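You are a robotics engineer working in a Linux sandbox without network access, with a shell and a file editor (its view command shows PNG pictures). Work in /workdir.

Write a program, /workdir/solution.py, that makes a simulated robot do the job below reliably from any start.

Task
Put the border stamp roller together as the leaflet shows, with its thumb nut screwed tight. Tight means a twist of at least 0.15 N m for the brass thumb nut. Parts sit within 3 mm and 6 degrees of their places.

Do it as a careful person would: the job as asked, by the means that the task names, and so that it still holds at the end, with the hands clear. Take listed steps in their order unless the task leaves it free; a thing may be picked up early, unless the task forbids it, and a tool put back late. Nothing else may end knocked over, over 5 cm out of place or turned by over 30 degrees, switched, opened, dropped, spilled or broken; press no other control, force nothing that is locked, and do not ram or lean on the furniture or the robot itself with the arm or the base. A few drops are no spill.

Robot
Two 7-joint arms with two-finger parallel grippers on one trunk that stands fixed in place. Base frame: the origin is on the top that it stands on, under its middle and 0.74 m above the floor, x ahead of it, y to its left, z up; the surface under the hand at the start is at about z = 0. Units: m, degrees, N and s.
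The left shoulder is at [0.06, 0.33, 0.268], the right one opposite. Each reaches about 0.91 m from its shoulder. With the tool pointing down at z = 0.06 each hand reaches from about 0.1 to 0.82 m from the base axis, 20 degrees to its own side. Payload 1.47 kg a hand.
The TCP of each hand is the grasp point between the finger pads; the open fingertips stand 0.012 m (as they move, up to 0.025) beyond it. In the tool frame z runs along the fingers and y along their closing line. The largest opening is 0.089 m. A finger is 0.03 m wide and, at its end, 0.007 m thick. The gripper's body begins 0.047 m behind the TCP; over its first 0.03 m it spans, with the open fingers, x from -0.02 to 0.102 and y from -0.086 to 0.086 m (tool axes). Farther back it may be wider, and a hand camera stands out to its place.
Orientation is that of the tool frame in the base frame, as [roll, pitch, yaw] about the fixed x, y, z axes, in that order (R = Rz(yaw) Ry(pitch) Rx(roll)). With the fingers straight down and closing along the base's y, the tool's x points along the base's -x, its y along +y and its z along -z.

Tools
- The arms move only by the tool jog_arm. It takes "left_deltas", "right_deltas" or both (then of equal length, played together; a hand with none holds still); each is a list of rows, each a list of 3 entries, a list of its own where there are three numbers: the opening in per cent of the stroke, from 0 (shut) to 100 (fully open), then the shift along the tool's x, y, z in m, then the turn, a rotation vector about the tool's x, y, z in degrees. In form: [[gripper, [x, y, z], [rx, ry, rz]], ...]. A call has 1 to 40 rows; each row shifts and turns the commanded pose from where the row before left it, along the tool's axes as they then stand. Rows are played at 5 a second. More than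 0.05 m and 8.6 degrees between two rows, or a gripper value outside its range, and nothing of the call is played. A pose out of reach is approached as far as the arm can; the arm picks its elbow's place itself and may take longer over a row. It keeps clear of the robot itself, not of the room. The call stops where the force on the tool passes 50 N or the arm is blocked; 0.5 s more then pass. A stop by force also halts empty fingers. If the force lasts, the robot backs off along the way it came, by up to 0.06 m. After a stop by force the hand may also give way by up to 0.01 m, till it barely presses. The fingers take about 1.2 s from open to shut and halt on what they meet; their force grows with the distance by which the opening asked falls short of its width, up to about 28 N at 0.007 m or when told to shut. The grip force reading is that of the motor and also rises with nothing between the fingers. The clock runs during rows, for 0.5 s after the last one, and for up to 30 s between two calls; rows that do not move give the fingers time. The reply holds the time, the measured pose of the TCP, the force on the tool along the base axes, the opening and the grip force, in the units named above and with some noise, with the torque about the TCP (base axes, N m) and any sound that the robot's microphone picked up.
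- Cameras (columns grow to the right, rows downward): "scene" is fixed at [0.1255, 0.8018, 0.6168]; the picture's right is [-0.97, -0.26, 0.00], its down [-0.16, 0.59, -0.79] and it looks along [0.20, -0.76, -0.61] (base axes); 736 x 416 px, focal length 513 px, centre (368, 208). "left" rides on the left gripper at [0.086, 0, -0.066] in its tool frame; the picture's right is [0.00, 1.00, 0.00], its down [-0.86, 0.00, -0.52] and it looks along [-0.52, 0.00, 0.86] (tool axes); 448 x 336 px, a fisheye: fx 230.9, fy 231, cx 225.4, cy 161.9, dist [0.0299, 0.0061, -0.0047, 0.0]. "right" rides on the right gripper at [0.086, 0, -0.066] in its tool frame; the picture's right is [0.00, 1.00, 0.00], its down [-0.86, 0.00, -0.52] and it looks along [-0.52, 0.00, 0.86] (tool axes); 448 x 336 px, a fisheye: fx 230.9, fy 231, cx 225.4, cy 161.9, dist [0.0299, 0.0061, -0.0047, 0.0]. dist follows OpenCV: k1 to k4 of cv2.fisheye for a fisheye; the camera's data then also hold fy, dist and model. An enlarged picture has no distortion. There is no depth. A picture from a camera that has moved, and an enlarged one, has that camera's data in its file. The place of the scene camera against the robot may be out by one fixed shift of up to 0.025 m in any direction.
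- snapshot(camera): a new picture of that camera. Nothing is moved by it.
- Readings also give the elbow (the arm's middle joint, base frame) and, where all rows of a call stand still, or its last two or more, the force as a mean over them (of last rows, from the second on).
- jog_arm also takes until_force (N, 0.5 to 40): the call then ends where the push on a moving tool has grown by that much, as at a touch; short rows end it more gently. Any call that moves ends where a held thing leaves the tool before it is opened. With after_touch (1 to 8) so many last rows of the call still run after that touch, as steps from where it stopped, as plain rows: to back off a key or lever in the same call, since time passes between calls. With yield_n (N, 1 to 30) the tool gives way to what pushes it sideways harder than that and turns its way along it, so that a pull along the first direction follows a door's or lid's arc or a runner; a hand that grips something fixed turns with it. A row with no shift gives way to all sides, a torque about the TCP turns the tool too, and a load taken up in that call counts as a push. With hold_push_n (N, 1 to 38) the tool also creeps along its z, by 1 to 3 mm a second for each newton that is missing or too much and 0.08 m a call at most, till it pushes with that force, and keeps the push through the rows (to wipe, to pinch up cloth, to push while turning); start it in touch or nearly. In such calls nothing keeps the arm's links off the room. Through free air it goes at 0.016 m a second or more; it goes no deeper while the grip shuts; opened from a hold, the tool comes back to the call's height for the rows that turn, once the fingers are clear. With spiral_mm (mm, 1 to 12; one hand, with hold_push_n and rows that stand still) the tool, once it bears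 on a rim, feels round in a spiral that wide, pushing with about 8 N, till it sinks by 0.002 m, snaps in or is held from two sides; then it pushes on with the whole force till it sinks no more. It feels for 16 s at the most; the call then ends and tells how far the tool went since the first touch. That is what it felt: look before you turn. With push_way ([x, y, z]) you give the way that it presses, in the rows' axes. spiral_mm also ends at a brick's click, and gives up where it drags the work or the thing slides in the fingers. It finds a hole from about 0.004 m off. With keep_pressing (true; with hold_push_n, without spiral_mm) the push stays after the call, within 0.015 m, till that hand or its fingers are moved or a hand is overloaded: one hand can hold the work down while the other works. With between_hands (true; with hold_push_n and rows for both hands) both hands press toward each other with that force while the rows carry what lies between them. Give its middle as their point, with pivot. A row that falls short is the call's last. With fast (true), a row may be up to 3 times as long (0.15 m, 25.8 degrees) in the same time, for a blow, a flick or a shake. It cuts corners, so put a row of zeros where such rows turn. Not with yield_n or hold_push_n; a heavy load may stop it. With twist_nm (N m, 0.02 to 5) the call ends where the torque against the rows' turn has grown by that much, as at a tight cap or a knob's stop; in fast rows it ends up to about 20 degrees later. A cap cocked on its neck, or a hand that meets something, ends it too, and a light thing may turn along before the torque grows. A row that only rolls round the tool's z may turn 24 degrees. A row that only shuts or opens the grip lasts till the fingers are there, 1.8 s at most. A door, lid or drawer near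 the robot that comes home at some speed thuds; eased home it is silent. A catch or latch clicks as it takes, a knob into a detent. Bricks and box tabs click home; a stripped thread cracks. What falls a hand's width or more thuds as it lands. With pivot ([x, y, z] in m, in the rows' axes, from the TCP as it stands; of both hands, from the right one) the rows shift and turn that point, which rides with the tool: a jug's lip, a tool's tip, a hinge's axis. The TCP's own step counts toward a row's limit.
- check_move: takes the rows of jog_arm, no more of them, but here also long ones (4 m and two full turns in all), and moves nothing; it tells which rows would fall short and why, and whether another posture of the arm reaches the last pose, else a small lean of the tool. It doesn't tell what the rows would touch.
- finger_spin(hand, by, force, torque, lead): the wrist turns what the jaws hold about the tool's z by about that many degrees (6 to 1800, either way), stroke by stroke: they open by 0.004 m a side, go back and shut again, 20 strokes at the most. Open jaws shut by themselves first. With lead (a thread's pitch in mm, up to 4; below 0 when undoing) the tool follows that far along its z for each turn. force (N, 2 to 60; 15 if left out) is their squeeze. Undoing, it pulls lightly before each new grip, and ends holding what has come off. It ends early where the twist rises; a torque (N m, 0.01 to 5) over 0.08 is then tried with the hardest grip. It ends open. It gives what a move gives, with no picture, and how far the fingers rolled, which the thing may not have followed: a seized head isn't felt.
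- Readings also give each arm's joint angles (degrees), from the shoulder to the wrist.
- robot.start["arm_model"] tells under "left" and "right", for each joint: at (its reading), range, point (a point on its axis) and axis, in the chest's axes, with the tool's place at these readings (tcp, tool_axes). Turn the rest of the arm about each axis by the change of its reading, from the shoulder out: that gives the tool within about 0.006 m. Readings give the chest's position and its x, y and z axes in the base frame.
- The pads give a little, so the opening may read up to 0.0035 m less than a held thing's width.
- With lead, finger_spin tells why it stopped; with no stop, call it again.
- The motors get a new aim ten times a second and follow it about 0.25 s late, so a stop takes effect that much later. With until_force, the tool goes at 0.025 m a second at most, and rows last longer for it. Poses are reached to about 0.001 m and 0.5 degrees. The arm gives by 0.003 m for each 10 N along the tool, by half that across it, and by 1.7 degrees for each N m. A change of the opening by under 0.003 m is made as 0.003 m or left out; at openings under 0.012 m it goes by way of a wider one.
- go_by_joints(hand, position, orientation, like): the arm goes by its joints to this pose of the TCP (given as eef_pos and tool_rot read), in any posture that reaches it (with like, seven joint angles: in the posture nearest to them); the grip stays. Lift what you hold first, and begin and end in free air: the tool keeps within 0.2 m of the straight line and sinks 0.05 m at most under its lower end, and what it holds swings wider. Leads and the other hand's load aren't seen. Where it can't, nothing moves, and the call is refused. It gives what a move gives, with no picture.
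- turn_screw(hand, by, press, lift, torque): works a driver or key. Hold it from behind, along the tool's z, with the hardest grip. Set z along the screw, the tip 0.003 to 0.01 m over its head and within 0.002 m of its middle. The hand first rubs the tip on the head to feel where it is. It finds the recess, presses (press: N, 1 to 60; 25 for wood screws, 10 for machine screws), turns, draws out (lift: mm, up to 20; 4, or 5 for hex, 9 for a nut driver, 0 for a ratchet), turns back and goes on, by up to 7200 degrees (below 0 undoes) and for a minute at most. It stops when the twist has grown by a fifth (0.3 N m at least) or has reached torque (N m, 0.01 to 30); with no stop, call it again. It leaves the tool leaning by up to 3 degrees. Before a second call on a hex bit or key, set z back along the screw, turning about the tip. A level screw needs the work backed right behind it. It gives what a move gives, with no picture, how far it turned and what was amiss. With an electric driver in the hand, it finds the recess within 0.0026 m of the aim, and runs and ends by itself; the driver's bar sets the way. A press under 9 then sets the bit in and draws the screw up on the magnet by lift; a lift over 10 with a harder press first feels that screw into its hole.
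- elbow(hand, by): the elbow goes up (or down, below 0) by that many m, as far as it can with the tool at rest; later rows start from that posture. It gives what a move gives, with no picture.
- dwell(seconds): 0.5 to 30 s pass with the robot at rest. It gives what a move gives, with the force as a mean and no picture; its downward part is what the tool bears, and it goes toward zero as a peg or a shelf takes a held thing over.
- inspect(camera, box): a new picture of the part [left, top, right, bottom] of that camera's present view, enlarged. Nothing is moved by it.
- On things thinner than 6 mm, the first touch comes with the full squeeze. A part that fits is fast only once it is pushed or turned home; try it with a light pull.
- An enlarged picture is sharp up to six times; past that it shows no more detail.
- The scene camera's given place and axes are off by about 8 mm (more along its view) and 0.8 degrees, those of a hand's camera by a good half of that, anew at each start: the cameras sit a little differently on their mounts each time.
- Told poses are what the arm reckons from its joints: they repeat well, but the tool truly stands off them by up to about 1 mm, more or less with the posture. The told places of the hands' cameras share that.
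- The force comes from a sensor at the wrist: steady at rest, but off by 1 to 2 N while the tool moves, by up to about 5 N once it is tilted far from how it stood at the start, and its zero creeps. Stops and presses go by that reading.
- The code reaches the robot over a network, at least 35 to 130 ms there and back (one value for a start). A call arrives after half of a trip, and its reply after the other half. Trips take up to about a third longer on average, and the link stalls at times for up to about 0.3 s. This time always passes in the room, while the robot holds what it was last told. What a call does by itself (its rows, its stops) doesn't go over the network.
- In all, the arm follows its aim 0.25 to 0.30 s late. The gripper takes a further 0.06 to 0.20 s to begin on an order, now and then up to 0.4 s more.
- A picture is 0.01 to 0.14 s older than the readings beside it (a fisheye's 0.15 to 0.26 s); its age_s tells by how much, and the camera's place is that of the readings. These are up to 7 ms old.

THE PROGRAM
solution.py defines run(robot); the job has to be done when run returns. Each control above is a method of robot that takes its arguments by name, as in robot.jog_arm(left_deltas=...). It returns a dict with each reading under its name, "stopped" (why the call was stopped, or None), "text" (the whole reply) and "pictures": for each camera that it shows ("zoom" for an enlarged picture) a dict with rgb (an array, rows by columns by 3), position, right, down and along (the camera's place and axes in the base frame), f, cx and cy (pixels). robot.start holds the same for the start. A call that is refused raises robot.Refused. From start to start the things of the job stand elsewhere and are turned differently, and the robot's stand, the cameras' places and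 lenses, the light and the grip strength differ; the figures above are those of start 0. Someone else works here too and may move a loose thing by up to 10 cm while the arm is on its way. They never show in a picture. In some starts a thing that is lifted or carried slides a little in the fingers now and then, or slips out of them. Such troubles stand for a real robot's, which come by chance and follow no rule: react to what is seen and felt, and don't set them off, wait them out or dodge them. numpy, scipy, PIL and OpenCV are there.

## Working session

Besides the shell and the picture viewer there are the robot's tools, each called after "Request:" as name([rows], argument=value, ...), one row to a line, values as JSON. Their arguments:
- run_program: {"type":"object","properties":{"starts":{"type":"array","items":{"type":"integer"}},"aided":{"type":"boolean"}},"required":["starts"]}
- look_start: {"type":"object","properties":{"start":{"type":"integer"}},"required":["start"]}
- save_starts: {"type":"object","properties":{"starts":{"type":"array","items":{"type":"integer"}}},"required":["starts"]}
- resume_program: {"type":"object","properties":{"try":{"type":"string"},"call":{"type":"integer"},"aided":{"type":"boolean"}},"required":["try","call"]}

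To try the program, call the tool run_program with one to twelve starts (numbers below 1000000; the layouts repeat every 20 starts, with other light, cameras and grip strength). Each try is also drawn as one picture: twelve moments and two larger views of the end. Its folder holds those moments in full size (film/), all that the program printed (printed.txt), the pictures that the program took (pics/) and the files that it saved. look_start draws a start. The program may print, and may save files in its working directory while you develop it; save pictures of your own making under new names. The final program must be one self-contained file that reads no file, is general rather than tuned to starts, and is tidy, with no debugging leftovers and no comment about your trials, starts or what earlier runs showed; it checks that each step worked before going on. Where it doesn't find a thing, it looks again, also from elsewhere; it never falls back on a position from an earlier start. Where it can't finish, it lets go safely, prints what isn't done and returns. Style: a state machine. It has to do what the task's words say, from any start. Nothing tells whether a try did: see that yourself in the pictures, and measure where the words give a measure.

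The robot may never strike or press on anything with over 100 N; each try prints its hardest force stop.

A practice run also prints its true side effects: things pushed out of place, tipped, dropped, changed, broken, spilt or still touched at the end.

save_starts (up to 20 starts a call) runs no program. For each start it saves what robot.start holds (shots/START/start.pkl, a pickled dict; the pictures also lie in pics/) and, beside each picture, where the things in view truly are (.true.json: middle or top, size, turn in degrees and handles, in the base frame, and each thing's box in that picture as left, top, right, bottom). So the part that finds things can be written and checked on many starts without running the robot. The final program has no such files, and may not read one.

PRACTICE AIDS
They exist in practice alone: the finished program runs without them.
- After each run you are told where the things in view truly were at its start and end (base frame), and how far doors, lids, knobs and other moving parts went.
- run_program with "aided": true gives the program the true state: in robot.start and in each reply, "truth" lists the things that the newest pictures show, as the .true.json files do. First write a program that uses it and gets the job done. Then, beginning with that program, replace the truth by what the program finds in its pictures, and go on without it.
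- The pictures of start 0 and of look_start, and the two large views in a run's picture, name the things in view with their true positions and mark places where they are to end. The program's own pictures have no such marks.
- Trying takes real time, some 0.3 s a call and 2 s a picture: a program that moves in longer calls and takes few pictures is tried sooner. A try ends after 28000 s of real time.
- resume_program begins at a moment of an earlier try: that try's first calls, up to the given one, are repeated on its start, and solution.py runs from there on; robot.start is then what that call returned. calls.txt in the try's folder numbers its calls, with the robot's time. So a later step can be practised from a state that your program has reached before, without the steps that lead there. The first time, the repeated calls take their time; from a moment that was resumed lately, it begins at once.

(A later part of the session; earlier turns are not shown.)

```bash
cd /workdir; sed -n '1,/HOLD/p' runs/018_start42/dbg.txt | cut -c1-200
```

```text
[0] PREPARE fitted=0
    v1 fingers 0.97 at [ 266.6   81.3  357.5 -179.8    0.1] d [ 3.2  1.1  2.4 -0.3] 
    v2 fingers 0.98 at [ 266.6   81.2  357.5 -179.8    0.1] d [ 0. -0. -0. -0.] 
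[8] SURVEY fitted=0
    v3 roller 0.88 at [246.6 -16.5   0.6  71.7   0. ] d [-0.9  1.1  0.1 -0.3] 
    v4 pink wheel 1.00 at [295.  265.1   6.4   0.    0. ] d [ 1.   1.1 -1.6  0. ]  true [293. 266.   6.] -89.0 0
    v5 spacer 0.76 at [ 196.6 -144.8   14.4   -0.     0. ] d [ 0.6  1.2  6.4 -0. ]  true [ 194. -144.   14.] -79.0 0
    v6 teal wheel 1.00 at [212.4 309.1   5.7   0.    0. ] d [ 0.4  3.1 -2.3  0. ]  true [210. 310.   6.] -89.0 0
    v7 side plate 0.94 at [ 281.6 -164.    15.8  100.7    0. ] d [ 4.4  1.5  7.8 -1.3]  true [ 279. -164.   14.] -79.0 0
    v8 thumb nut 0.97 at [ 209.5 -213.4    6.9    2.8    0. ] d [-0.5 -3.4 -1.1  2.8]  true [ 207. -213.    6.] -79.0 0
[11] ARRANGE fitted=0
    v9 roller 0.71 at [244.7 -16.4   0.9  71.8   0. ] d [-0.5  1.9  0.4  0.1] 
      [28] left jog_arm 12 {'until_force': 4.0} [261.   33.2  32.2  71.8   0.1] F [ 0.  -0.2 -0.1] Tz 0.01 w 40.8  
      [30] left jog_arm 1 {} [261.1  33.2  32.3  71.8   0.1] F [-0.6 -0.3  1.4] Tz -0.02 w 22.0  
      [44] left jog_arm 10 {'until_force': 4.0} [262.4  82.3  53.1 -65.    0.3] F [-0.7  0.3  2.3] Tz 0.01 w 22.0 stopped in row 4 (left hand): the force on the tool changed by as much 
[46] SURVEY fitted=0
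    v10 roller 0.88 at [242.3 129.5   0.4 -65.1   0. ] d [-1.3  0.9 -0.1 -1.1] 
    v11 pink wheel 1.00 at [293.4 286.6   6.3   0.    0. ] d [ 1.4  2.6 -1.7  0. ]  true [291. 287.   6.] -86.0 0
    v12 spacer 0.74 at [ 196.9 -144.8   13.7   -0.     0. ] d [-1.1  1.2  5.7 -0. ]  true [ 194. -144.   14.] -79.0 0
    v13 teal wheel 0.99 at [208.6 325.7   5.    0.    0. ] d [ 0.6  1.7 -3.   0. ]  true [207. 326.   6.] -86.0 0
    v14 side plate 0.32 at [256.9 105.8  12.1 117.7   0. ] d [-2.1 -4.4  4.1  3.7]  true [ 279. -164.   14.] -79.0 0
    v15 side plate 0.91 at [ 282.  -163.7   15.5  100.7    0. ] d [ 4.6  1.   7.5 -1.3]  true [ 279. -164.   14.] -79.0 0
    v16 thumb nut 0.96 at [ 210.  -213.2    6.7    2.8    0. ] d [-0.  -5.2 -1.3  2.8]  true [ 207. -213.    6.] -79.0 0
[54] FETCH fitted=0
    v17 pink wheel 1.00 at [291.7 286.4   6.5   0.    0. ] d [-1.7 -0.2  0.2  0. ]  true [291. 287.   6.] -86.0 0
      [68] left jog_arm 12 {'until_force': 4.0} [291.8 286.4  30.7 180.    0.2] F [-0.3  0.  -0.3] Tz 0.01 w 68.0  
    v18 pink wheel 0.88 at [291.2 286.6   6.5   0.    0.1] d [-0.4  0.2  0.1 -0. ]  true [291. 287.   6.] -86.0 0
      [72] left jog_arm 1 {} [291.3 286.8  30.9 180.    0.2] F [ 0.1 -0.1  0.1] Tz 0.01 w 52.0  
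[76] FIT fitted=0
    v19 roller 0.92 at [239.4 129.2   0.2 -64.9   0. ] d [-0.8 -2.7 -0.3  0.2] 
    v20 pink wheel 0.94 at [239.6 128.6  63.  -65.    0.6] d [ 0.9  0.1 -0.8  0. ]  true [240. 129.  63.] -151.0 0
    held [  0.8  -0.  -25.1   0.   -0.6   0. ]
      rel seat [ 0.25 -0.01 47.94 -0.05] aim err [ 0.07 -0.29  0.16]
      [93] left jog_arm 40 {'until_force': 4.0} [239.4 130.   29.1 115.1   0.1] F [-0.5 -0.4 -0.3] Tz 0.01 w 52.0  
      rel seat [-0.03  0.3  -0.26 -0.05] aim err [0.27 0.11 0.75]
[96] CHECK fitted=0
    v21 pink wheel 0.81 at [239.4 129.9   4.1 -64.9   0.1] d [-0.7  0.2 -6.1  0. ]  true [240. 130.   4.] -151.0 0
    v22 roller 0.87 at [239.4 129.9   0.1 -64.9   0. ] d [-0.7  0.2 -0.4 -0. ] 
The pink wheel is on.
[99] SURVEY fitted=1
    v23 roller 0.81 at [242.  129.9   0.4 -65.    0. ] d [-1.7  0.8 -0.1 -1. ] 
    v24 spacer 0.74 at [ 197.  -144.8   13.8   -0.     0. ] d [-1.   1.2  5.8 -0. ]  true [ 194. -144.   14.] -79.0 0
    v25 teal wheel 1.00 at [208.9 325.1   6.4   0.    0. ] d [ 0.9  3.1 -1.6  0. ]  true [207. 326.   6.] -86.0 0
    v26 side plate 0.92 at [ 282.  -164.    15.2  100.7    0. ] d [ 4.3  1.1  7.2 -1.3]  true [ 279. -164.   14.] -79.0 0
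    v27 thumb nut 0.98 at [ 210.  -212.8    7.4    2.9    0. ] d [-0.  -4.8 -0.6  2.9]  true [ 207. -213.    6.] -79.0 0
[106] FETCH fitted=1
    v28 spacer 0.91 at [ 194.8 -144.2   15.8   -0.     0. ] d [-2.1  0.6  2.  -0. ]  true [ 194. -144.   14.] -79.0 0
      [119] left jog_arm 10 {'until_force': 4.0} [ 194.8 -144.4   39.8 -165.1    0.2] F [-0.1 -0.2  0.1] Tz 0.01 w 38.0  
    v29 spacer 0.83 at [ 194.5 -144.    15.7   -0.     0. ] d [-0.3  0.2 -0.1  0. ]  true [ 194. -144.   14.] -79.0 0
      [123] left jog_arm 1 {} [ 194.1 -144.    39.6 -165.1    0.2] F [-0.2  0.   0. ] Tz 0.02 w 22.0  
[125] FIT fitted=1
    v30 roller 0.85 at [240.2 129.8   0.4 -65.    0. ] d [-0.7 -1.7 -0.1  0. ] 
    v31 spacer 0.55 at [240.6 129.1  63.6 -65.    0.3] d [ 0.6  0.2 -0.4  0. ]  true [240. 129.  63.] -159.0 0
    held [  1.1   0.  -24.3  -0.    0.    0. ]
      rel seat [-0.63 -0.22 35.48 -0.04] aim err [-0.5   0.55 -0.14]
      [146] left jog_arm 37 {'until_force': 4.0} [239.6 131.4  41.3 115.    0.2] F [-0.4 -0.4  0.5] Tz 0.01 w 22.0 stopped in row 37 (left hand): the force on the tool changed by as muc 
      rel seat [-0.55  0.18  0.58 -0.04] aim err [-0.1   0.65  1.58]
[149] CHECK fitted=1
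    v32 spacer 0.81 at [240.3 130.3  17.5 -65.    0.2] d [-0.4  0.3 -4.9  0. ]  true [240. 130.  16.] -160.0 0
    v33 roller 0.85 at [240.3 130.2   0.8 -64.9   0. ] d [-0.3  0.3  0.3  0. ] 
The spacer is on.
[151] SURVEY fitted=2
    v34 roller 0.72 at [242.3 130.    0.7 -65.1   0. ] d [-1.7  1.2  0.2 -1.1] 
    v35 teal wheel 1.00 at [208.9 325.4   5.5   0.    0. ] d [ 0.9  1.4 -2.5  0. ]  true [207. 326.   6.] -86.0 0
    v36 side plate 0.93 at [ 282.3 -164.1   15.6  100.7    0. ] d [ 4.1  0.8  7.6 -1.3]  true [ 279. -164.   14.] -79.0 0
    v37 thumb nut 0.98 at [ 210.3 -213.6    6.8    3.     0. ] d [ 0.3 -3.6 -1.2  3. ]  true [ 207. -213.    6.] -79.0 0
[162] FETCH fitted=2
    v38 teal wheel 1.00 at [206.  325.2   6.5   0.    0.1] d [-2.8 -0.2  1.   0. ]  true [207. 326.   6.] -86.0 0
      [184] left jog_arm 12 {'until_force': 4.0} [206.  325.5  31.2  15.    0.1] F [-0.1 -0.1  0.2] Tz 0.01 w 67.5  
    v39 teal wheel 0.87 at [206.6 325.4   6.6  -0.    0.1] d [0.6 0.2 0.1 0. ]  true [207. 326.   6.] -86.0 0
      [188] left jog_arm 1 {} [206.1 325.4  31.4  15.    0.1] F [ 0.  -0.3  0.5] Tz 0.02 w 50.8  
[191] FIT fitted=2
    v40 roller 0.86 at [240.2 130.3   0.8 -64.9   0. ] d [-1.1 -1.8  0.3  0.2] 
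    v41 teal wheel 0.92 at [241.7 126.6  60.5 -65.1   1.6] d [ 4.4 -0.1 -2.8  0. ]  true [241. 127.  60.] 14.0 1
    held [  3.9  -0.  -27.6  -0.   -1.8  -0. ]
      rel seat [ 0.26 -0.13 29.47 -0.17] aim err [ 0.04 -0.38  0.24]
      [210] left jog_arm 31 {'until_force': 4.0} [238.4 133.9  50.2 114.9   0.3] F [ 0.2 -0.3  0.6] Tz 0.01 w 50.8 stopped in row 31 (left hand): the force on the tool changed by as muc 
      rel seat [-0.23 -0.14 -0.13 -0.17] aim err [-0.16  0.02  0.89]
[212] CHECK fitted=2
    v42 teal wheel 0.88 at [240.2 130.   22.3 -64.9   0.3] d [ 0.3 -0.1 -6.5  0. ]  true [240. 130.  22.] 14.0 0
    v43 roller 0.92 at [240.2 129.9   0.3 -64.9   0. ] d [ 0.3 -0.2 -0.2  0.1] 
The teal wheel is on.
[215] SURVEY fitted=3
    v44 roller 0.86 at [242.2 129.7   0.4 -64.9   0. ] d [-1.4  0.9 -0.1 -0.9] 
    v45 side plate 0.92 at [ 282.5 -164.2   15.2  100.7    0. ] d [ 4.   0.7  7.2 -1.3]  true [ 279. -164.   14.] -79.0 0
    v46 thumb nut 0.97 at [ 210.5 -213.     7.2    2.9    0. ] d [ 0.5 -5.  -0.8  2.9]  true [ 207. -213.    6.] -79.0 0
[224] FETCH fitted=3
    v47 side plate 0.98 at [ 280.  -163.3   15.8  100.8    0. ] d [1.4 2.3 0.5 0. ]  true [ 279. -164.   14.] -79.0 0
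      [239] left jog_arm 10 {'until_force': 4.0} [ 280.  -163.4   39.5  -79.3    0.1] F [ 0.  -0.3  0.3] Tz 0.02 w 37.5  
    v48 side plate 1.00 at [ 280.2 -163.9   15.5  100.8    0.1] d [-0.6 -0.1 -0.3  0. ]  true [ 279. -164.   14.] -79.0 0
      [242] left jog_arm 1 {} [ 280.6 -163.8   39.4  -79.3    0.1] F [-0.1 -0.3  0.1] Tz 0.02 w 22.0  
[245] FIT fitted=3
    v49 roller 0.75 at [239.9 130.6   0.6 -64.9   0. ] d [-1.8 -1.8  0.1 -0.1] 
    v50 side plate 0.80 at [251.1 107.6  64.  115.3   0.3] d [ 0.5 -0.3 -0.5 -0. ]  true [251. 107.  63.] -65.0 0
    held [  0.4   0.1 -24.4   0.1  -0.4   0. ]
      [256] left jog_arm 3 {} [250.8 107.5  76.8 -64.7   0.1] F [-0.2 -0.5  0. ] Tz 0.0 w 0.0 stopped in row 3 (left hand): the held thing left the tool; the comman 
      rel seat [-0.92  0.09 18.89  0.2 ] aim err [-0.35  0.86  0.44]
Fit: the left hand did not arrive: stopped in row 3 (left hand): the held thing left the tool; the commanded pose is now the measured one.
[256] RECOVER fitted=3
[258] SURVEY fitted=3
    v51 roller 0.81 at [242.1 130.1   0.5 -64.5   0. ] d [-0.1  0.1 -0.  -0.5] 
    v52 side plate 0.97 at [289.2 118.5   1.4  92.1   0. ] d [ 0.5 -1.2 -6.6  2.1]  true [286. 119.   0.] -88.0 0
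    v53 thumb nut 0.96 at [ 210.4 -212.5    7.4    2.9    0. ] d [ 0.4 -4.5 -0.6  2.9]  true [ 207. -213.    6.] -79.0 0
[266] ARRANGE fitted=3
    v54 roller 0.71 at [239.5 130.6   1.2 -64.7   0. ] d [-1.5 -2.1  0.7 -0.2] 
      [280] left jog_arm 11 {'until_force': 4.0} [262.1  84.   33.6 -64.4   0.1] F [-0.1 -0.6  0.1] Tz 0.03 w 41.5  
      [282] left jog_arm 1 {} [261.8  84.3  33.2 -64.4   0.1] F [-0.8 -0.3  0.6] Tz 0.02 w 22.0  
      [285] left jog_arm 1 {} [263.5  99.7  59.4 -67.2   0.1] F [-0.3 -0.5 -1.5] Tz 0.01 w 22.0  
      [294] left jog_arm 11 {'until_force': 4.0} [239.3  58.2  33.2 -79.8   0. ] F [-0.7  0.2 -0.4] Tz -0.02 w 22.0 stopped in row 11 (left hand): the force on the tool changed by as muc 
[297] SURVEY fitted=3
    v55 roller 0.88 at [232.6 108.3   0.5 -80.1   0. ] d [-0.5 -1.3 -0.  -0.1] 
    v56 side plate 0.99 at [288.9 118.5   1.6  92.1   0. ] d [ 0.5 -2.9 -6.4  2.1]  true [286. 119.   0.] -88.0 0
    v57 thumb nut 0.97 at [ 210.1 -212.9    6.9    2.9    0. ] d [ 0.1 -4.9 -1.1  2.9]  true [ 207. -213.    6.] -79.0 0
[304] FETCH fitted=3
    v58 side plate 1.00 at [286.7 118.8   1.3  92.1   0. ] d [ 0.4  2.1 -0.3  0. ]  true [286. 119.   0.] -88.0 0
      [317] left jog_arm 13 {'until_force': 4.0} [287.6 118.7  47.7 -87.8   0. ] F [ 0.4 -0.1  1. ] Tz 0.0 w 38.0 stopped in row 10 (left hand): the force on the tool changed by as muc 
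Fetch: the left hand did not arrive: stopped in row 10 (left hand): the force on the tool changed by as much as was asked; the commanded pose now lies on the row's line, as far along as the tool got.
[317] RECOVER fitted=3
[320] SURVEY fitted=3
    v59 roller 0.90 at [232.2 107.8   0.5 -79.6   0. ] d [-0.1 -1.8  0.   0.4] 
    v60 side plate 1.00 at [288.9 118.1   1.1  92.1   0. ] d [ 0.1 -2.9 -6.9  2.1]  true [286. 119.   0.] -88.0 0
    v61 thumb nut 0.97 at [ 209.9 -213.3    6.8    2.9    0. ] d [-0.1 -5.3 -1.2  2.9]  true [ 207. -213.    6.] -79.0 0
[326] FETCH fitted=3
    v62 side plate 1.00 at [287.  119.    1.4  92.1   0. ] d [1.  1.8 0.3 0. ]  true [286. 119.   0.] -88.0 0
      [339] left jog_arm 13 {'until_force': 4.0} [287.4 118.5  47.6 -88.    0.1] F [ 0.1 -0.1  0.2] Tz 0.01 w 38.5 stopped in row 11 (left hand): the force on the tool changed by as muc 
Fetch: the left hand did not arrive: stopped in row 11 (left hand): the force on the tool changed by as much as was asked; the commanded pose now lies on the row's line, as far along as the tool got.
[339] RECOVER fitted=3
[342] SURVEY fitted=3
    v63 roller 0.88 at [231.1 108.    0.6 -79.2   0. ] d [-0.1 -0.9  0.1  0.8] 
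    v64 side plate 1.00 at [288.9 118.4   0.9  92.1   0. ] d [ 0.4 -2.9 -7.1  2.1]  true [286. 119.   0.] -88.0 0
    v65 thumb nut 0.95 at [ 209.8 -212.9    6.9  -11.6    0. ] d [ -0.2  -4.9  -1.1 -11.6]  true [ 207. -213.    6.] -79.0 0
[348] FETCH fitted=3
    v66 side plate 1.00 at [286.8 119.    1.5  92.2   0. ] d [0.7 2.  0.6 0.1]  true [286. 119.   0.] -88.0 0
      [362] left jog_arm 13 {'until_force': 4.0} [286.8 118.7  26.5 -87.8   0.2] F [-0.3 -0.2  0. ] Tz 0.02 w 38.5  
    v67 side plate 1.00 at [287.  118.4   1.2  92.2   0.1] d [-0.7 -0.1 -0.3 -0. ]  true [286. 119.   0.] -88.0 0
      [365] left jog_arm 1 {} [287.6 118.1  26.7 -87.8   0.1] F [-0.1 -0.1  0.2] Tz 0.01 w 22.0  
[368] FIT fitted=3
    v68 roller 0.80 at [227.9 108.2   0.5 -78.8   0. ] d [-0.8 -3.  -0.   0.5] 
    v69 side plate 0.82 at [233.1  83.2  61.9 100.8   0.6] d [ 0.7 -0.4 -0.5  0.1]  true [233.  83.  61.] -79.0 0
    held [  1.1   0.2 -26.   -0.1  -0.5  -0. ]
      rel seat [ 0.09 -0.01 18.15  0.03] aim err [ 0.06 -0.12 -0.4 ]
      [379] left jog_arm 20 {'until_force': 4.0} [233.6  81.1  60.1 -78.8   0.1] F [-0.1  0.   0.2] Tz 0.01 w 22.0 stopped in row 20 (left hand): the force on the tool changed by as muc 
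      rel seat [0.55 0.01 0.65 0.03] aim err [ 0.16 -0.52  1.65]
[382] CHECK fitted=3
    v70 side plate 0.86 at [233.3  82.   33.7 -78.8   0.7] d [ 0.7  0.1 -5.8 -0. ]  true [233.  82.  33.] -79.0 0
    v71 roller 0.71 at [228.1 107.6   0.8 -78.7   0. ] d [0.6 0.1 0.3 0.1] 
The side plate is on.
[384] SURVEY fitted=4
    v72 roller 0.65 at [230.4 107.    0.7 -78.7   0. ] d [-3.6 -3.1  0.2  1.3] 
    v73 thumb nut 0.98 at [ 210.2 -213.3    6.5    2.9    0. ] d [ 0.2 -5.3 -1.5  2.9]  true [ 207. -213.    6.] -79.0 0
[391] FETCH fitted=4
    v74 thumb nut 0.94 at [ 208.3 -212.7    7.1    3.2    0. ] d [-1.9  0.7  0.6  0.3]  true [ 207. -213.    6.] -79.0 0
      [406] left jog_arm 11 {'until_force': 4.0} [ 208.4 -212.4   34.7 -177.1    0. ] F [-0.4 -0.4 -0.1] Tz 0.02 w 40.5  
    v75 thumb nut 0.91 at [ 207.9 -212.9    7.2    3.3    0. ] d [-0.4 -0.1  0.2  0.1]  true [ 207. -213.    6.] -79.0 0
      [409] left jog_arm 1 {} [ 208.4 -212.4   34.9 -177.1    0. ] F [-0.4 -0.3  0. ] Tz 0.03 w 23.5  
      [412] left jog_arm 6 {} [ 208.9 -211.3   88.  -177.1    0.1] F [-0.2 -0.2 -0.2] Tz 0.02 w 0.0 stopped in row 6 (left hand): the held thing left the tool; the comman 
Fetch: the left hand did not arrive: stopped in row 6 (left hand): the held thing left the tool; the commanded pose is now the measured one.
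[412] RECOVER fitted=4
[414] SURVEY fitted=4
    v76 roller 0.67 at [230.2 107.2   0.6 -78.6   0. ] d [-3.8 -3.2  0.1  1.4] 
    v77 thumb nut 0.98 at [ 209.4 -205.1    7.5   -2.5    0. ] d [-0.6 -3.1 -0.5 -2.5]  true [ 206. -205.    6.] -70.0 0
[422] FETCH fitted=4
    v78 thumb nut 0.94 at [ 207.4 -205.     7.2   -2.4    0. ] d [-2.1  0.  -0.3  0.1]  true [ 206. -205.    6.] -70.0 0
      [435] left jog_arm 11 {'until_force': 4.0} [ 207.2 -204.6   36.6  177.6    0.1] F [-0.4 -0.2 -0.2] Tz 0.01 w 40.0  
    v79 thumb nut 0.91 at [ 207.  -205.     7.5   -2.4    0. ] d [-0.4 -0.   0.3  0.1]  true [ 206. -205.    6.] -70.0 0
      [439] left jog_arm 1 {} [ 207.2 -204.6   36.9  177.6    0.1] F [-0.4 -0.3  0. ] Tz 0.02 w 22.0  
[443] FIT fitted=4
    v80 roller 0.70 at [228.5 107.2   0.8 -78.6   0. ] d [-0.4 -1.7  0.3 -0. ] 
    v81 thumb nut 0.78 at [228.6 107.5  58.  -78.6   0.6] d [-0.4  1.3 -0.2 -0.1]  true [228. 107.  57.] -146.0 0
    held [ -0.7   0.9 -29.6  -0.3  -0.2  -0. ]
      rel seat [ 0.   -0.51  7.95  0.02] aim err [-0.47  0.01 -0.23]
      [456] left jog_arm 10 {'until_force': 4.0} [227.5 106.3  79.4 101.5   0.2] F [-0.2 -0.3  0.4] Tz 0.02 w 22.0 stopped in row 4 (left hand): the force on the tool changed by as much 
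      rel seat [ 0.14 -0.28  5.95  0.01] aim err [-0.27 -0.09  6.96]
      [461] left jog_arm 20 {'hold_push_n': 3.0} [227.1 106.5  73.3 101.2   0.2] F [ 0.2 -1.4  0.1] Tz 0.03 w 22.0  
[463] CHECK fitted=4
    v82 thumb nut 0.94 at [227.2 106.7  43.7 -78.9   0.1] d [ 0.2 -1.4 -6.1 -0.3]  true [227. 107.  43.] -146.0 0
    v83 roller 0.75 at [227.1 106.3   0.7 -73.5   0. ] d [ 0.6 -1.5  0.2  5.1] 
The thumb nut is on.
[466] HOLD fitted=5
```

```bash
cd /workdir; ls runs/018_start42/film; sed -n 1,60p runs/018_start42/calls.txt | tr '\n' ';'; echo; grep -A8 -h "ARRANGE" runs/01[678]_start4*/dbg.txt | grep -v "^    v" | cut -c1-170
```

```text
00_0s.png
01_46s.png
02_79s.png
03_146s.png
04_234s.png
05_324s.png
06_541s.png
07_747s.png
08_920s.png
09_1136s.png
10_1327s.png
11_1566s.png
1 1.3 s go_by_joints;2 2.6 s go_by_joints;3 3.8 s go_by_joints;4 4.6 s jog_arm;5 5.7 s go_by_joints;6 6.6 s go_by_joints;7 7.8 s dwell;8 7.8 s inspect;9 7.9 s inspect;10 8.9 s jog_arm;11 9.7 s go_by_joints;12 10.8 s dwell;13 10.9 s snapshot;14 12.7 s inspect;15 12.8 s inspect;16 12.9 s inspect;17 13.1 s inspect;18 13.5 s inspect;19 13.6 s inspect;20 17.3 s go_by_joints;21 20.0 s go_by_joints;22 21.7 s go_by_joints;23 23.3 s jog_arm;24 24.4 s dwell;25 24.5 s inspect;26 25.4 s jog_arm;27 28.3 s jog_arm;28 29.7 s jog_arm;29 30.9 s jog_arm;30 32.7 s jog_arm;31 34.1 s jog_arm;32 35.5 s jog_arm;33 36.9 s jog_arm;34 38.3 s jog_arm;35 39.7 s jog_arm;36 41.1 s jog_arm;37 42.0 s jog_arm;38 43.5 s jog_arm;39 44.6 s jog_arm;40 46.2 s jog_arm;41 47.8 s jog_arm;42 49.7 s go_by_joints;43 51.4 s go_by_joints;44 52.6 s go_by_joints;45 53.8 s dwell;46 53.9 s snapshot;47 55.5 s inspect;48 55.6 s inspect;49 55.8 s inspect;50 55.9 s inspect;51 56.3 s inspect;52 56.4 s inspect;53 56.5 s inspect;54 58.0 s go_by_joints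;55 59.0 s go_by_joints;56 60.0 s go_by_joints;57 61.1 s go_by_joints;58 62.2 s go_by_joints;59 63.4 s jog_arm;60 64.5 s dwell;
[19] ARRANGE fitted=0
      [35] left jog_arm 11 {'until_force': 4.0} [234.6 118.7  32.7  -0.9   0.2] F [0.1 0.1 0.2] Tz 0.0 w 41.6  
      [36] left jog_arm 1 {} [234.6 118.7  32.7  -0.9   0.2] F [0.1 0.  0.2] Tz -0.03 w 22.0  
      [39] left jog_arm 6 {} [299.7 100.6  59.7  -0.8   0.2] F [ 0.1  0.3 -0.1] Tz 0.0 w 0.0 stopped in row 6 (left hand): the held thing left the tool; the comman 
Arrange: the left hand did not arrive: stopped in row 6 (left hand): the held thing left the tool; the commanded pose is now the measured one.
[39] RECOVER fitted=0
[42] SURVEY fitted=0
--
[51] ARRANGE fitted=0
      [67] left jog_arm 11 {'until_force': 4.0} [270.2 108.8  33.1  -0.5   0.1] F [0.3 0.2 0.2] Tz 0.0 w 41.2  
      [68] left jog_arm 1 {} [270.3 108.7  33.1  -0.5   0.1] F [0.5 0.1 0.2] Tz -0.03 w 22.0  
      [74] left jog_arm 1 {} [299.5  99.8  59.6 -26.8   0.2] F [ 0.3  0.3 -1.4] Tz 0.01 w 22.0  
      [80] left jog_arm 10 {'until_force': 4.0} [290.  186.7  41.9 -40.    0.3] F [ 0.4  0.2 -1.2] Tz 0.0 w 22.0 stopped in row 8 (left hand): the force on the tool chang
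[84] SURVEY fitted=0
--
[11] ARRANGE fitted=0
      [28] left jog_arm 12 {'until_force': 4.0} [261.   33.2  32.2  71.8   0.1] F [ 0.  -0.2 -0.1] Tz 0.01 w 40.8  
      [30] left jog_arm 1 {} [261.1  33.2  32.3  71.8   0.1] F [-0.6 -0.3  1.4] Tz -0.02 w 22.0  
      [44] left jog_arm 10 {'until_force': 4.0} [262.4  82.3  53.1 -65.    0.3] F [-0.7  0.3  2.3] Tz 0.01 w 22.0 stopped in row 4 (left hand): the force on the tool chan
[46] SURVEY fitted=0
--
[266] ARRANGE fitted=3
      [280] left jog_arm 11 {'until_force': 4.0} [262.1  84.   33.6 -64.4   0.1] F [-0.1 -0.6  0.1] Tz 0.03 w 41.5  
      [282] left jog_arm 1 {} [261.8  84.3  33.2 -64.4   0.1] F [-0.8 -0.3  0.6] Tz 0.02 w 22.0  
      [285] left jog_arm 1 {} [263.5  99.7  59.4 -67.2   0.1] F [-0.3 -0.5 -1.5] Tz 0.01 w 22.0  
      [294] left jog_arm 11 {'until_force': 4.0} [239.3  58.2  33.2 -79.8   0. ] F [-0.7  0.2 -0.4] Tz -0.02 w 22.0 stopped in row 11 (left hand): the force on the tool c
[297] SURVEY fitted=3
--
[664] ARRANGE fitted=5
      [677] left jog_arm 11 {'until_force': 4.0} [241.7  56.8  32.7 -72.9   0.1] F [-0.3 -0.2 -0.1] Tz 0.02 w 41.3  
      [679] left jog_arm 1 {} [241.5  57.   32.7 -72.9   0.1] F [-1.2  0.6  0.6] Tz 0.03 w 22.0  
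      [690] left jog_arm 10 {'until_force': 4.0} [261.6  93.2  32.7 -64.9   0.1] F [-0.3 -0.1 -2.6] Tz 0.02 w 22.0 stopped in row 10 (left hand): the force on the tool ch
[693] SURVEY fitted=5
[700] HOLD fitted=5
--
[17] ARRANGE fitted=0
      [38] left jog_arm 12 {'until_force': 4.0} [173.2 205.6  33.3 -71.    0.1] F [ 0.3  0.1 -0.2] Tz 0.0 w 41.1  
      [40] left jog_arm 1 {} [173.1 205.7  33.2 -71.    0.1] F [0.  1.3 1.2] Tz 0.01 w 21.9  
      [53] left jog_arm 10 {'until_force': 4.0} [261.8 142.6  33.2 -65.    0. ] F [0.  1.  1.5] Tz -0.01 w 21.9 stopped in row 10 (left hand): the force on the tool chang
[56] SURVEY fitted=0
--
[12] ARRANGE fitted=0
      [29] left jog_arm 12 {'until_force': 4.0} [243.2  68.7  32.8  10.1   0.1] F [0.  0.2 0.2] Tz 0.0 w 41.1  
      [30] left jog_arm 1 {} [243.2  68.7  32.7  10.2   0.1] F [-0.1  0.2  0.3] Tz -0.02 w 21.9  
      [43] left jog_arm 10 {'until_force': 4.0} [276.1  45.1  32.8 -59.8   0.1] F [ 0.1 -0.2  0.4] Tz -0.01 w 21.9 stopped in row 10 (left hand): the force on the tool ch
[46] SURVEY fitted=0
--
[15] ARRANGE fitted=0
      [29] left jog_arm 12 {'until_force': 4.0} [ 362.2  206.8   32.5 -153.     0.1] F [-0.3  0.   0. ] Tz 0.0 w 41.0  
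      [30] left jog_arm 1 {} [ 362.2  206.8   32.6 -152.9    0.1] F [-0.4 -0.2  0.7] Tz 0.0 w 22.0  
      [46] left jog_arm 10 {'until_force': 4.0} [300.  167.2  32.6 -40.1   0.2] F [-0.1  0.3 -0.8] Tz 0.0 w 22.0 stopped in row 10 (left hand): the force on the tool chan
[49] SURVEY fitted=0
--
[13] ARRANGE fitted=0
      [31] left jog_arm 11 {'until_force': 4.0} [201.4  41.1  33.1  25.5   0.2] F [ 0.1 -0.1  0.3] Tz 0.01 w 41.2  
      [32] left jog_arm 1 {} [201.4  41.2  33.   25.5   0.2] F [-0.1 -0.1  0.5] Tz 0.06 w 22.0  
      [46] left jog_arm 10 {'until_force': 4.0} [290.   87.8  33.1 -55.2   0.1] F [0.2 0.  0. ] Tz 0.04 w 22.0 stopped in row 10 (left hand): the force on the tool change
[50] SURVEY fitted=0
```

View /workdir/runs/018_start42/film.png

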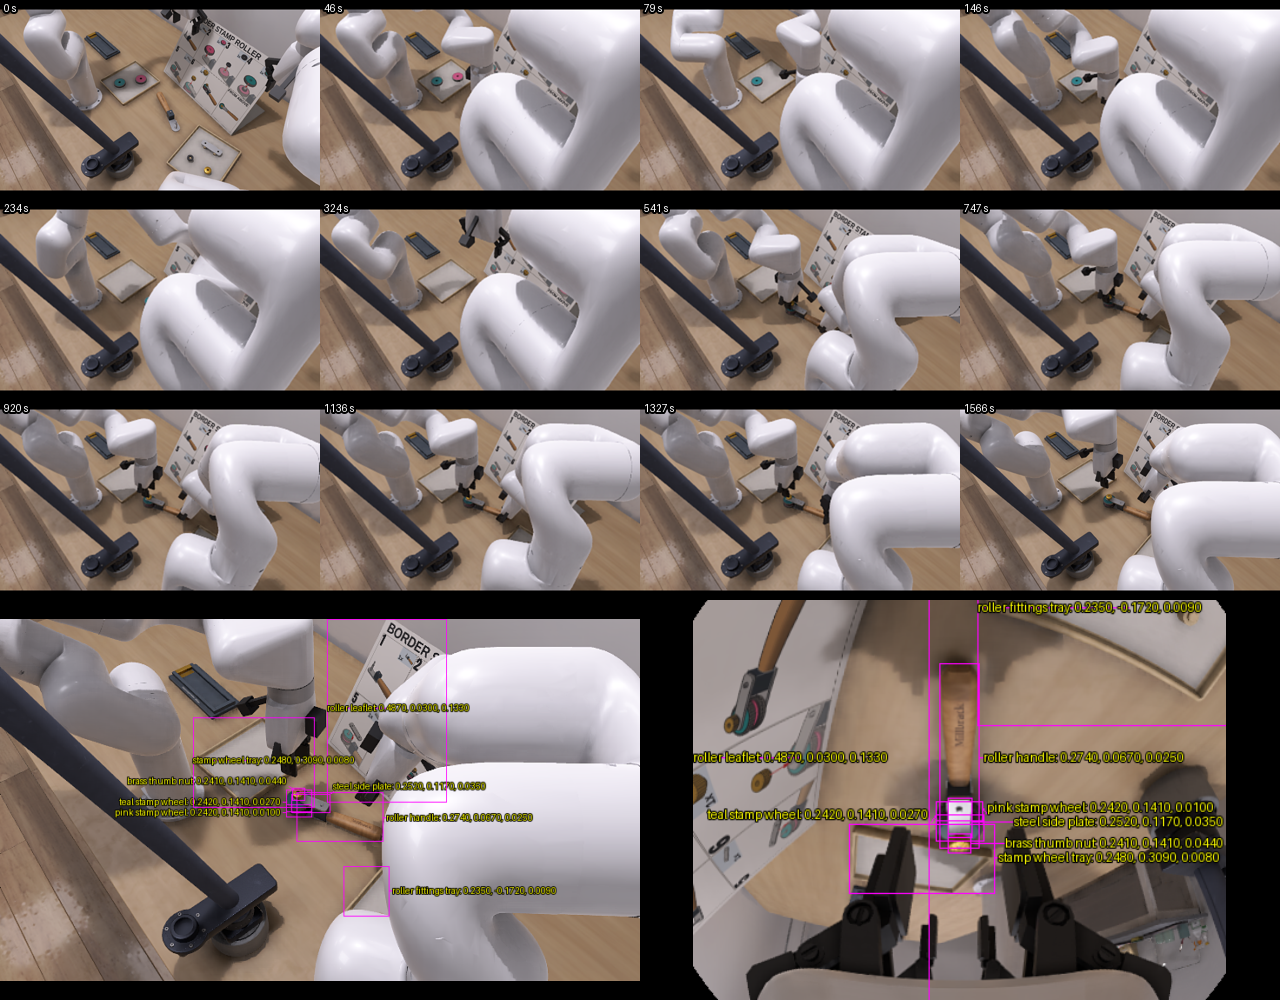

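```bash
cd /workdir; sed -n '/FETCH fitted=0/,$p' runs/018_start45/dbg.txt | cut -c1-190 | head -90
```

```text
[54] FETCH fitted=0
    v18 pink wheel 1.00 at [307.5 281.8   6.5  -0.    0.1] d [-0.3  0.4  0.9 -0. ]  true [307. 282.   6.] -80.0 0
      [68] left jog_arm 12 {'until_force': 4.0} [ 307.8  282.1   30.6 -134.9    0.1] F [0.4 0.  0.2] Tz 0.0 w 67.7  
    v19 pink wheel 0.91 at [307.3 281.8   6.7   0.    0. ] d [-0.1 -0.   0.1 -0. ]  true [307. 282.   6.] -80.0 0
      [72] left jog_arm 1 {} [ 307.7  282.2   30.6 -134.9    0.1] F [ 0.4 -0.1  0.1] Tz 0.0 w 51.2  
[75] FIT fitted=0
    v20 roller 0.84 at [250.3  90.4   0.9 -59.9   0. ] d [-0.8  0.6  0.4 -0.1] 
    v21 pink wheel 0.97 at [250.7  90.6  63.6 120.1   0.4] d [ 1.7 -0.1  0.  -0. ]  true [251.  91.  63.] -5.0 0
    held [  1.1  -0.2 -23.9  -0.1  -0.2  -0. ]
      rel seat [-0.3   0.35 47.26  0.02] aim err [0.26 0.4  0.11]
      [87] left jog_arm 40 {'until_force': 4.0} [250.6  89.4  62.8 -59.9   0.3] F [ 0.1 -0.3  0.1] Tz 0.0 w 50.8 stopped in row 14 (left hand): the force on the tool changed by as muc 
      rel seat [-0.24 -0.15 34.06  0.02] aim err [-0.14  0.1  35.06]
      [91] left jog_arm 20 {'hold_push_n': 3.0} [250.8  89.   39.9 -59.7   0.1] F [ 0.3  0.  -0.3] Tz 0.0 w 50.8  
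      [96] left jog_arm 20 {'hold_push_n': 3.0} [250.6  88.9  34.8 -59.7   0.2] F [-0.1 -0.1  3.3] Tz 0.0 w 50.8  
      [101] left jog_arm 20 {'hold_push_n': 3.0} [251.1  89.1  34.8 -59.8   0.2] F [-0.7  0.4  3.9] Tz 0.02 w 50.8  
Fit: the pink wheel does not go down.
[101] RECOVER fitted=0
[102] FIT fitted=0
      [104] left go_by_joints 0 {} [215.4 151.3  87.8 -59.9   0.3] F [ 0.  -0.2  0.1] Tz 0.0 w 22.8 stopped (left hand): the held thing left the tool; the commanded pose  
Fit: stopped (left hand): the held thing left the tool; the commanded pose is now the measured one.
[104] RECOVER fitted=0
      [111] left jog_arm 35 {'until_force': 4.0} [215.9 149.8  36.6 -59.9   0.7] F [ 0.1 -0.2  0.6] Tz -0.01 w 0.0 stopped in row 30 (left hand): the force on the tool changed by as muc 
[114] SURVEY fitted=0
    v22 roller 0.98 at [251.   89.3   0.5 -60.    0. ] d [-1.7 -0.2  0.   0. ] 
    v23 pink wheel 1.00 at [232.6 167.5   0.6   0.    0. ] d [ 0.6  1.5 -7.4  0. ]  true [232. 168.   0.] -11.0 0
    v24 spacer 0.90 at [ 224.2 -219.8   13.8   -0.     0. ] d [ 0.2  0.2  5.8 -0. ]  true [ 224. -218.   14.] -68.0 0
    v25 teal wheel 1.00 at [219.3 311.2   7.    0.    0. ] d [ 1.3  1.2 -1.   0. ]  true [219. 312.   6.] -80.0 0
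    v26 side plate 0.29 at [267.7  64.   13.  121.3   0. ] d [-1.8 -3.2  5.   1.3]  true [ 312. -220.   14.] -68.0 0
    v27 side plate 0.27 at [322.9 599.2  11.7  83.3   0. ] d [ 1.8 -2.6  3.7  5.3]  true [ 312. -220.   14.] -68.0 0
    v28 side plate 0.94 at [ 311.7 -221.9   14.3  112.1    0.1] d [ 4.6  0.4  6.3 -1.9]  true [ 312. -220.   14.] -68.0 0
    v29 thumb nut 0.98 at [ 250.4 -283.     8.    -0.4    0. ] d [ 0.4 -5.   0.  -0.4]  true [ 251. -283.    6.] -68.0 0
[122] FETCH fitted=0
    v30 pink wheel 1.00 at [232.7 167.9   1.    0.    0. ] d [0.  0.3 0.4 0. ]  true [232. 168.   0.] -11.0 0
      [138] left jog_arm 13 {'until_force': 4.0} [232.4 167.8  25.2 -75.1   0.1] F [ 0.2 -0.2  0. ] Tz 0.0 w 68.0  
    v31 pink wheel 0.99 at [232.7 168.1   0.9   0.    0. ] d [-0.   0.2 -0.2  0. ]  true [232. 168.   0.] -11.0 0
      [142] left jog_arm 1 {} [233.3 168.2  25.4 -75.1   0.1] F [ 0.4 -0.4  0.5] Tz -0.01 w 52.0  
[146] FIT fitted=0
    v32 roller 0.83 at [250.8  89.8   0.9 -60.    0. ] d [-0.6  0.1  0.4  0. ] 
    v33 pink wheel 0.94 at [250.8  90.1  63.4 120.1   0.4] d [ 0.5 -0.6 -0.  -0. ]  true [251.  90.  63.] 4.0 0
    held [  0.6   0.  -24.6  -0.3  -0.2  -0. ]
      rel seat [-0.43 -0.37 47.49  0.06] aim err [-0.6   0.2   0.43]
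      [162] left jog_arm 40 {'until_force': 4.0} [251.3  88.7  29.4 -59.9   0.1] F [ 0.6 -0.3  0.9] Tz 0.0 w 52.0 stopped in row 40 (left hand): the force on the tool changed by as muc 
      rel seat [ 0.66 -0.08 -0.11  0.06] aim err [ 0.2  -0.6   0.89]
[165] CHECK fitted=0
    v34 pink wheel 0.87 at [251.3  89.7   4.7 -60.    0.1] d [ 0.4  0.3 -6.2  0. ]  true [251.  90.   4.] 4.0 0
    v35 roller 0.83 at [251.2  89.7   0.5 -60.1   0. ] d [ 0.3  0.3 -0.  -0.2] 
The pink wheel is on.
[168] SURVEY fitted=1
    v36 roller 0.87 at [250.7  88.7   0.3 -60.1   0. ] d [-1.3 -0.7 -0.2 -0.1] 
    v37 spacer 0.90 at [ 223.1 -219.8   14.2   -0.     0. ] d [-0.9  0.2  6.2 -0. ]  true [ 224. -218.   14.] -68.0 0
    v38 teal wheel 1.00 at [218.8 311.4   6.2  -0.    0. ] d [ 0.8  1.4 -1.8  0. ]  true [219. 312.   6.] -80.0 0
    v39 side plate 0.94 at [ 310.6 -222.1   14.6  112.     0.1] d [ 4.2 -0.3  6.6 -2. ]  true [ 312. -220.   14.] -68.0 0
    v40 thumb nut 0.98 at [ 249.1 -283.1    8.3   -0.5    0. ] d [ 1.1 -5.1  0.3 -0.5]  true [ 251. -283.    6.] -68.0 0
[176] FETCH fitted=1
    v41 spacer 0.87 at [ 223.1 -218.4   15.1   -0.     0. ] d [ 0.   1.4  0.9 -0. ]  true [ 224. -218.   14.] -68.0 0
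      [191] left jog_arm 10 {'until_force': 4.0} [ 223.7 -218.3   39.8 -179.9    0. ] F [ 0.2  0.1 -0.1] Tz 0.0 w 38.4  
    v42 spacer 0.71 at [ 223.  -218.5   14.7   -0.     0.1] d [-0.1 -0.1 -0.3  0. ]  true [ 224. -218.   14.] -68.0 0
      [194] left jog_arm 1 {} [ 222.6 -218.8   39.9 -179.9    0. ] F [0.3 0.2 0.1] Tz 0.0 w 21.6  
[197] FIT fitted=1
    v43 roller 0.82 at [251.3  89.4   0.5 -60.1   0. ] d [-0.3  0.8  0.   0.1] 
    v44 spacer 0.88 at [251.2  90.1  62.8 119.8   0.3] d [ 0.3 -0.5  0.5  0. ]  true [251.  90.  62.] 35.0 0
    held [  0.7  -0.1 -24.7  -0.1   0.4   0. ]
      rel seat [-0.44  0.18 34.95 -0.14] aim err [-0.01  0.46 -0.51]
      [212] left jog_arm 37 {'until_force': 4.0} [251.3  89.2  57.7 -60.2   0.1] F [ 0.3  0.1 -0.1] Tz -0.01 w 21.9 stopped in row 21 (left hand): the force on the tool changed by as muc 
      rel seat [-0.54  0.01 16.45 -0.14] aim err [-0.21  0.46 17.45]
      [216] left jog_arm 20 {'hold_push_n': 3.0} [251.8  88.9  41.8 -60.1   0.1] F [-0.4  0.1  3.3] Tz 0.0 w 21.9  
[219] CHECK fitted=1
    v45 spacer 0.70 at [251.9  89.6  17.3 -60.1   0. ] d [ 0.2  0.6 -5.2 -0. ]  true [252.  90.  16.] 34.0 0
    v46 roller 0.72 at [251.7  89.8   0.4 -60.5   0. ] d [-0.1  0.5 -0.1 -0.4] 
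The spacer is on.
[222] SURVEY fitted=2
    v47 roller 0.77 at [251.9  89.    0.3 -60.6   0. ] d [-0.9  0.4 -0.2 -0.6] 
    v48 teal wheel 1.00 at [219.1 311.    6.3   0.    0. ] d [ 1.1  1.  -1.7  0. ]  true [219. 312.   6.] -80.0 0
    v49 side plate 0.35 at [271.2  62.6   4.8 122.4   0. ] d [ 3.8  0.7 -3.2 -3.6]  true [ 312. -220.   14.] -68.0 0
    v50 side plate 0.95 at [ 311.2 -221.9   14.5  112.1    0.1] d [ 4.9  0.9  6.5 -1.9]  true [ 312. -220.   14.] -68.0 0
    v51 thumb nut 0.98 at [ 249.9 -283.2    7.9   -0.4    0. ] d [-0.1 -5.2 -0.1 -0.4]  true [ 251. -283.    6.] -68.0 0
[230] FETCH fitted=2
    v52 teal wheel 1.00 at [218.9 312.2   6.6   0.    0. ] d [-0.2  1.1  0.3 -0. ]  true [219. 312.   6.] -80.0 0
      [248] left jog_arm 12 {'until_force': 4.0} [219.1 312.5  31.3  14.8   0. ] F [ 0.2 -0.1  0. ] Tz -0.01 w 68.0  
    v53 teal wheel 0.90 at [219.3 311.9   6.7   0.    0. ] d [ 0.4 -0.2  0.1 -0. ]  true [219. 312.   6.] -80.0 0
      [252] left jog_arm 1 {} [219.1 312.3  31.5  14.8   0.1] F [0.  0.1 0.4] Tz -0.01 w 51.7  
[254] FIT fitted=2
    v54 roller 0.83 at [251.5  89.2   0.6 -60.5   0. ] d [-0.4 -0.2  0.1  0.1] 
    v55 teal wheel 0.88 at [251.5  89.3  63.1 -60.7   0.2] d [ 0.3 -0.6 -0.3 -0. ]  true [252.  89.  62.] 18.0 0
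    held [  0.2  -0.3 -25.1  -0.1  -0.1  -0. ]
      [269] left jog_arm 3 {} [251.3  89.9  77.2 119.3   0.1] F [ 0.   0.1 -0.1] Tz -0.01 w 31.6 stopped in row 3 (left hand): the held thing left the tool; the comman 
      rel seat [-0.51 -0.19 29.51 -0.19] aim err [-0.36  0.34  0.06]
Fit: the left hand did not arrive: stopped in row 3 (left hand): the held thing left the tool; the commanded pose is now the measured one.
[269] RECOVER fitted=2
      [270] left jog_arm 29 {'until_force': 4.0} [251.6  90.1  73.7 119.3   0.1] F [0.3 0.2 0.4] Tz 0.0 w 0.0 stopped in row 4 (left hand): the force on the tool changed by as much 
```

```bash
cd /workdir; grep -B7 -A12 "^Fetch" runs/018_start44/dbg.txt | cut -c1-190
```

```text
The side plate is on.
[228] SURVEY fitted=4
    v48 roller 0.76 at [295.9 217.    0.6 -55.5   0. ] d [-1.9 -1.2  0.1  0.5] 
    v49 thumb nut 0.98 at [ 336.  -178.9    6.4    5.3    0. ] d [ 2.  -4.9 -1.6  5.3]  true [ 335. -178.    6.] -62.0 0
[239] FETCH fitted=4
    v50 thumb nut 0.93 at [ 336.1 -178.6    6.1    5.6    0. ] d [ 0.1  0.3 -0.3  0.3]  true [ 335. -178.    6.] -62.0 0
      [253] left jog_arm 11 {'until_force': 4.0} [ 335.7 -179.    36.7  170.3    0.2] F [ 0.  -0.1  0.5] Tz 0.01 w 39.6 stopped in row 11 (left hand): the force on the tool changed by as muc
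Fetch: the left hand did not arrive: stopped in row 11 (left hand): the force on the tool changed by as much as was asked; the commanded pose now lies on the row's line, as far along as the 
[253] RECOVER fitted=4
[256] SURVEY fitted=4
    v51 roller 0.75 at [295.4 216.9   0.6 -55.4   0. ] d [-2.2 -1.7  0.1  0.6] 
    v52 thumb nut 0.96 at [ 342.7 -137.7    6.4   -9.4    0. ] d [ 2.7 -3.7 -1.6 -9.4]  true [ 342. -137.    6.] -63.0 0
[263] FETCH fitted=4
    v53 thumb nut 0.95 at [ 343.3 -137.2    6.1  -10.1    0. ] d [ 0.4  0.6 -0.4 -0.6]  true [ 342. -137.    6.] -63.0 0
      [276] left jog_arm 11 {'until_force': 4.0} [ 343.7 -137.4   34.1  170.4    0.1] F [-0.4 -0.1  0. ] Tz 0.01 w 40.0  
    v54 thumb nut 0.91 at [ 343.2 -137.1    6.5  -10.1    0. ] d [-0.1  0.1  0.4 -0. ]  true [ 342. -137.    6.] -63.0 0
      [280] left jog_arm 1 {} [ 343.6 -137.2   34.   170.4    0.1] F [-0.5  0.1 -0.2] Tz 0.01 w 23.6  
[283] FIT fitted=4
    v55 roller 0.70 at [296.  216.8   0.6 -55.6   0. ] d [ 0.4  0.5  0.1 -0.1] 
    v56 thumb nut 0.77 at [296.4 216.7  60.1 -62.3   0.2] d [ 0.4  0.1 -0.2 -7. ]  true [296. 217.  60.] -115.0 0
```

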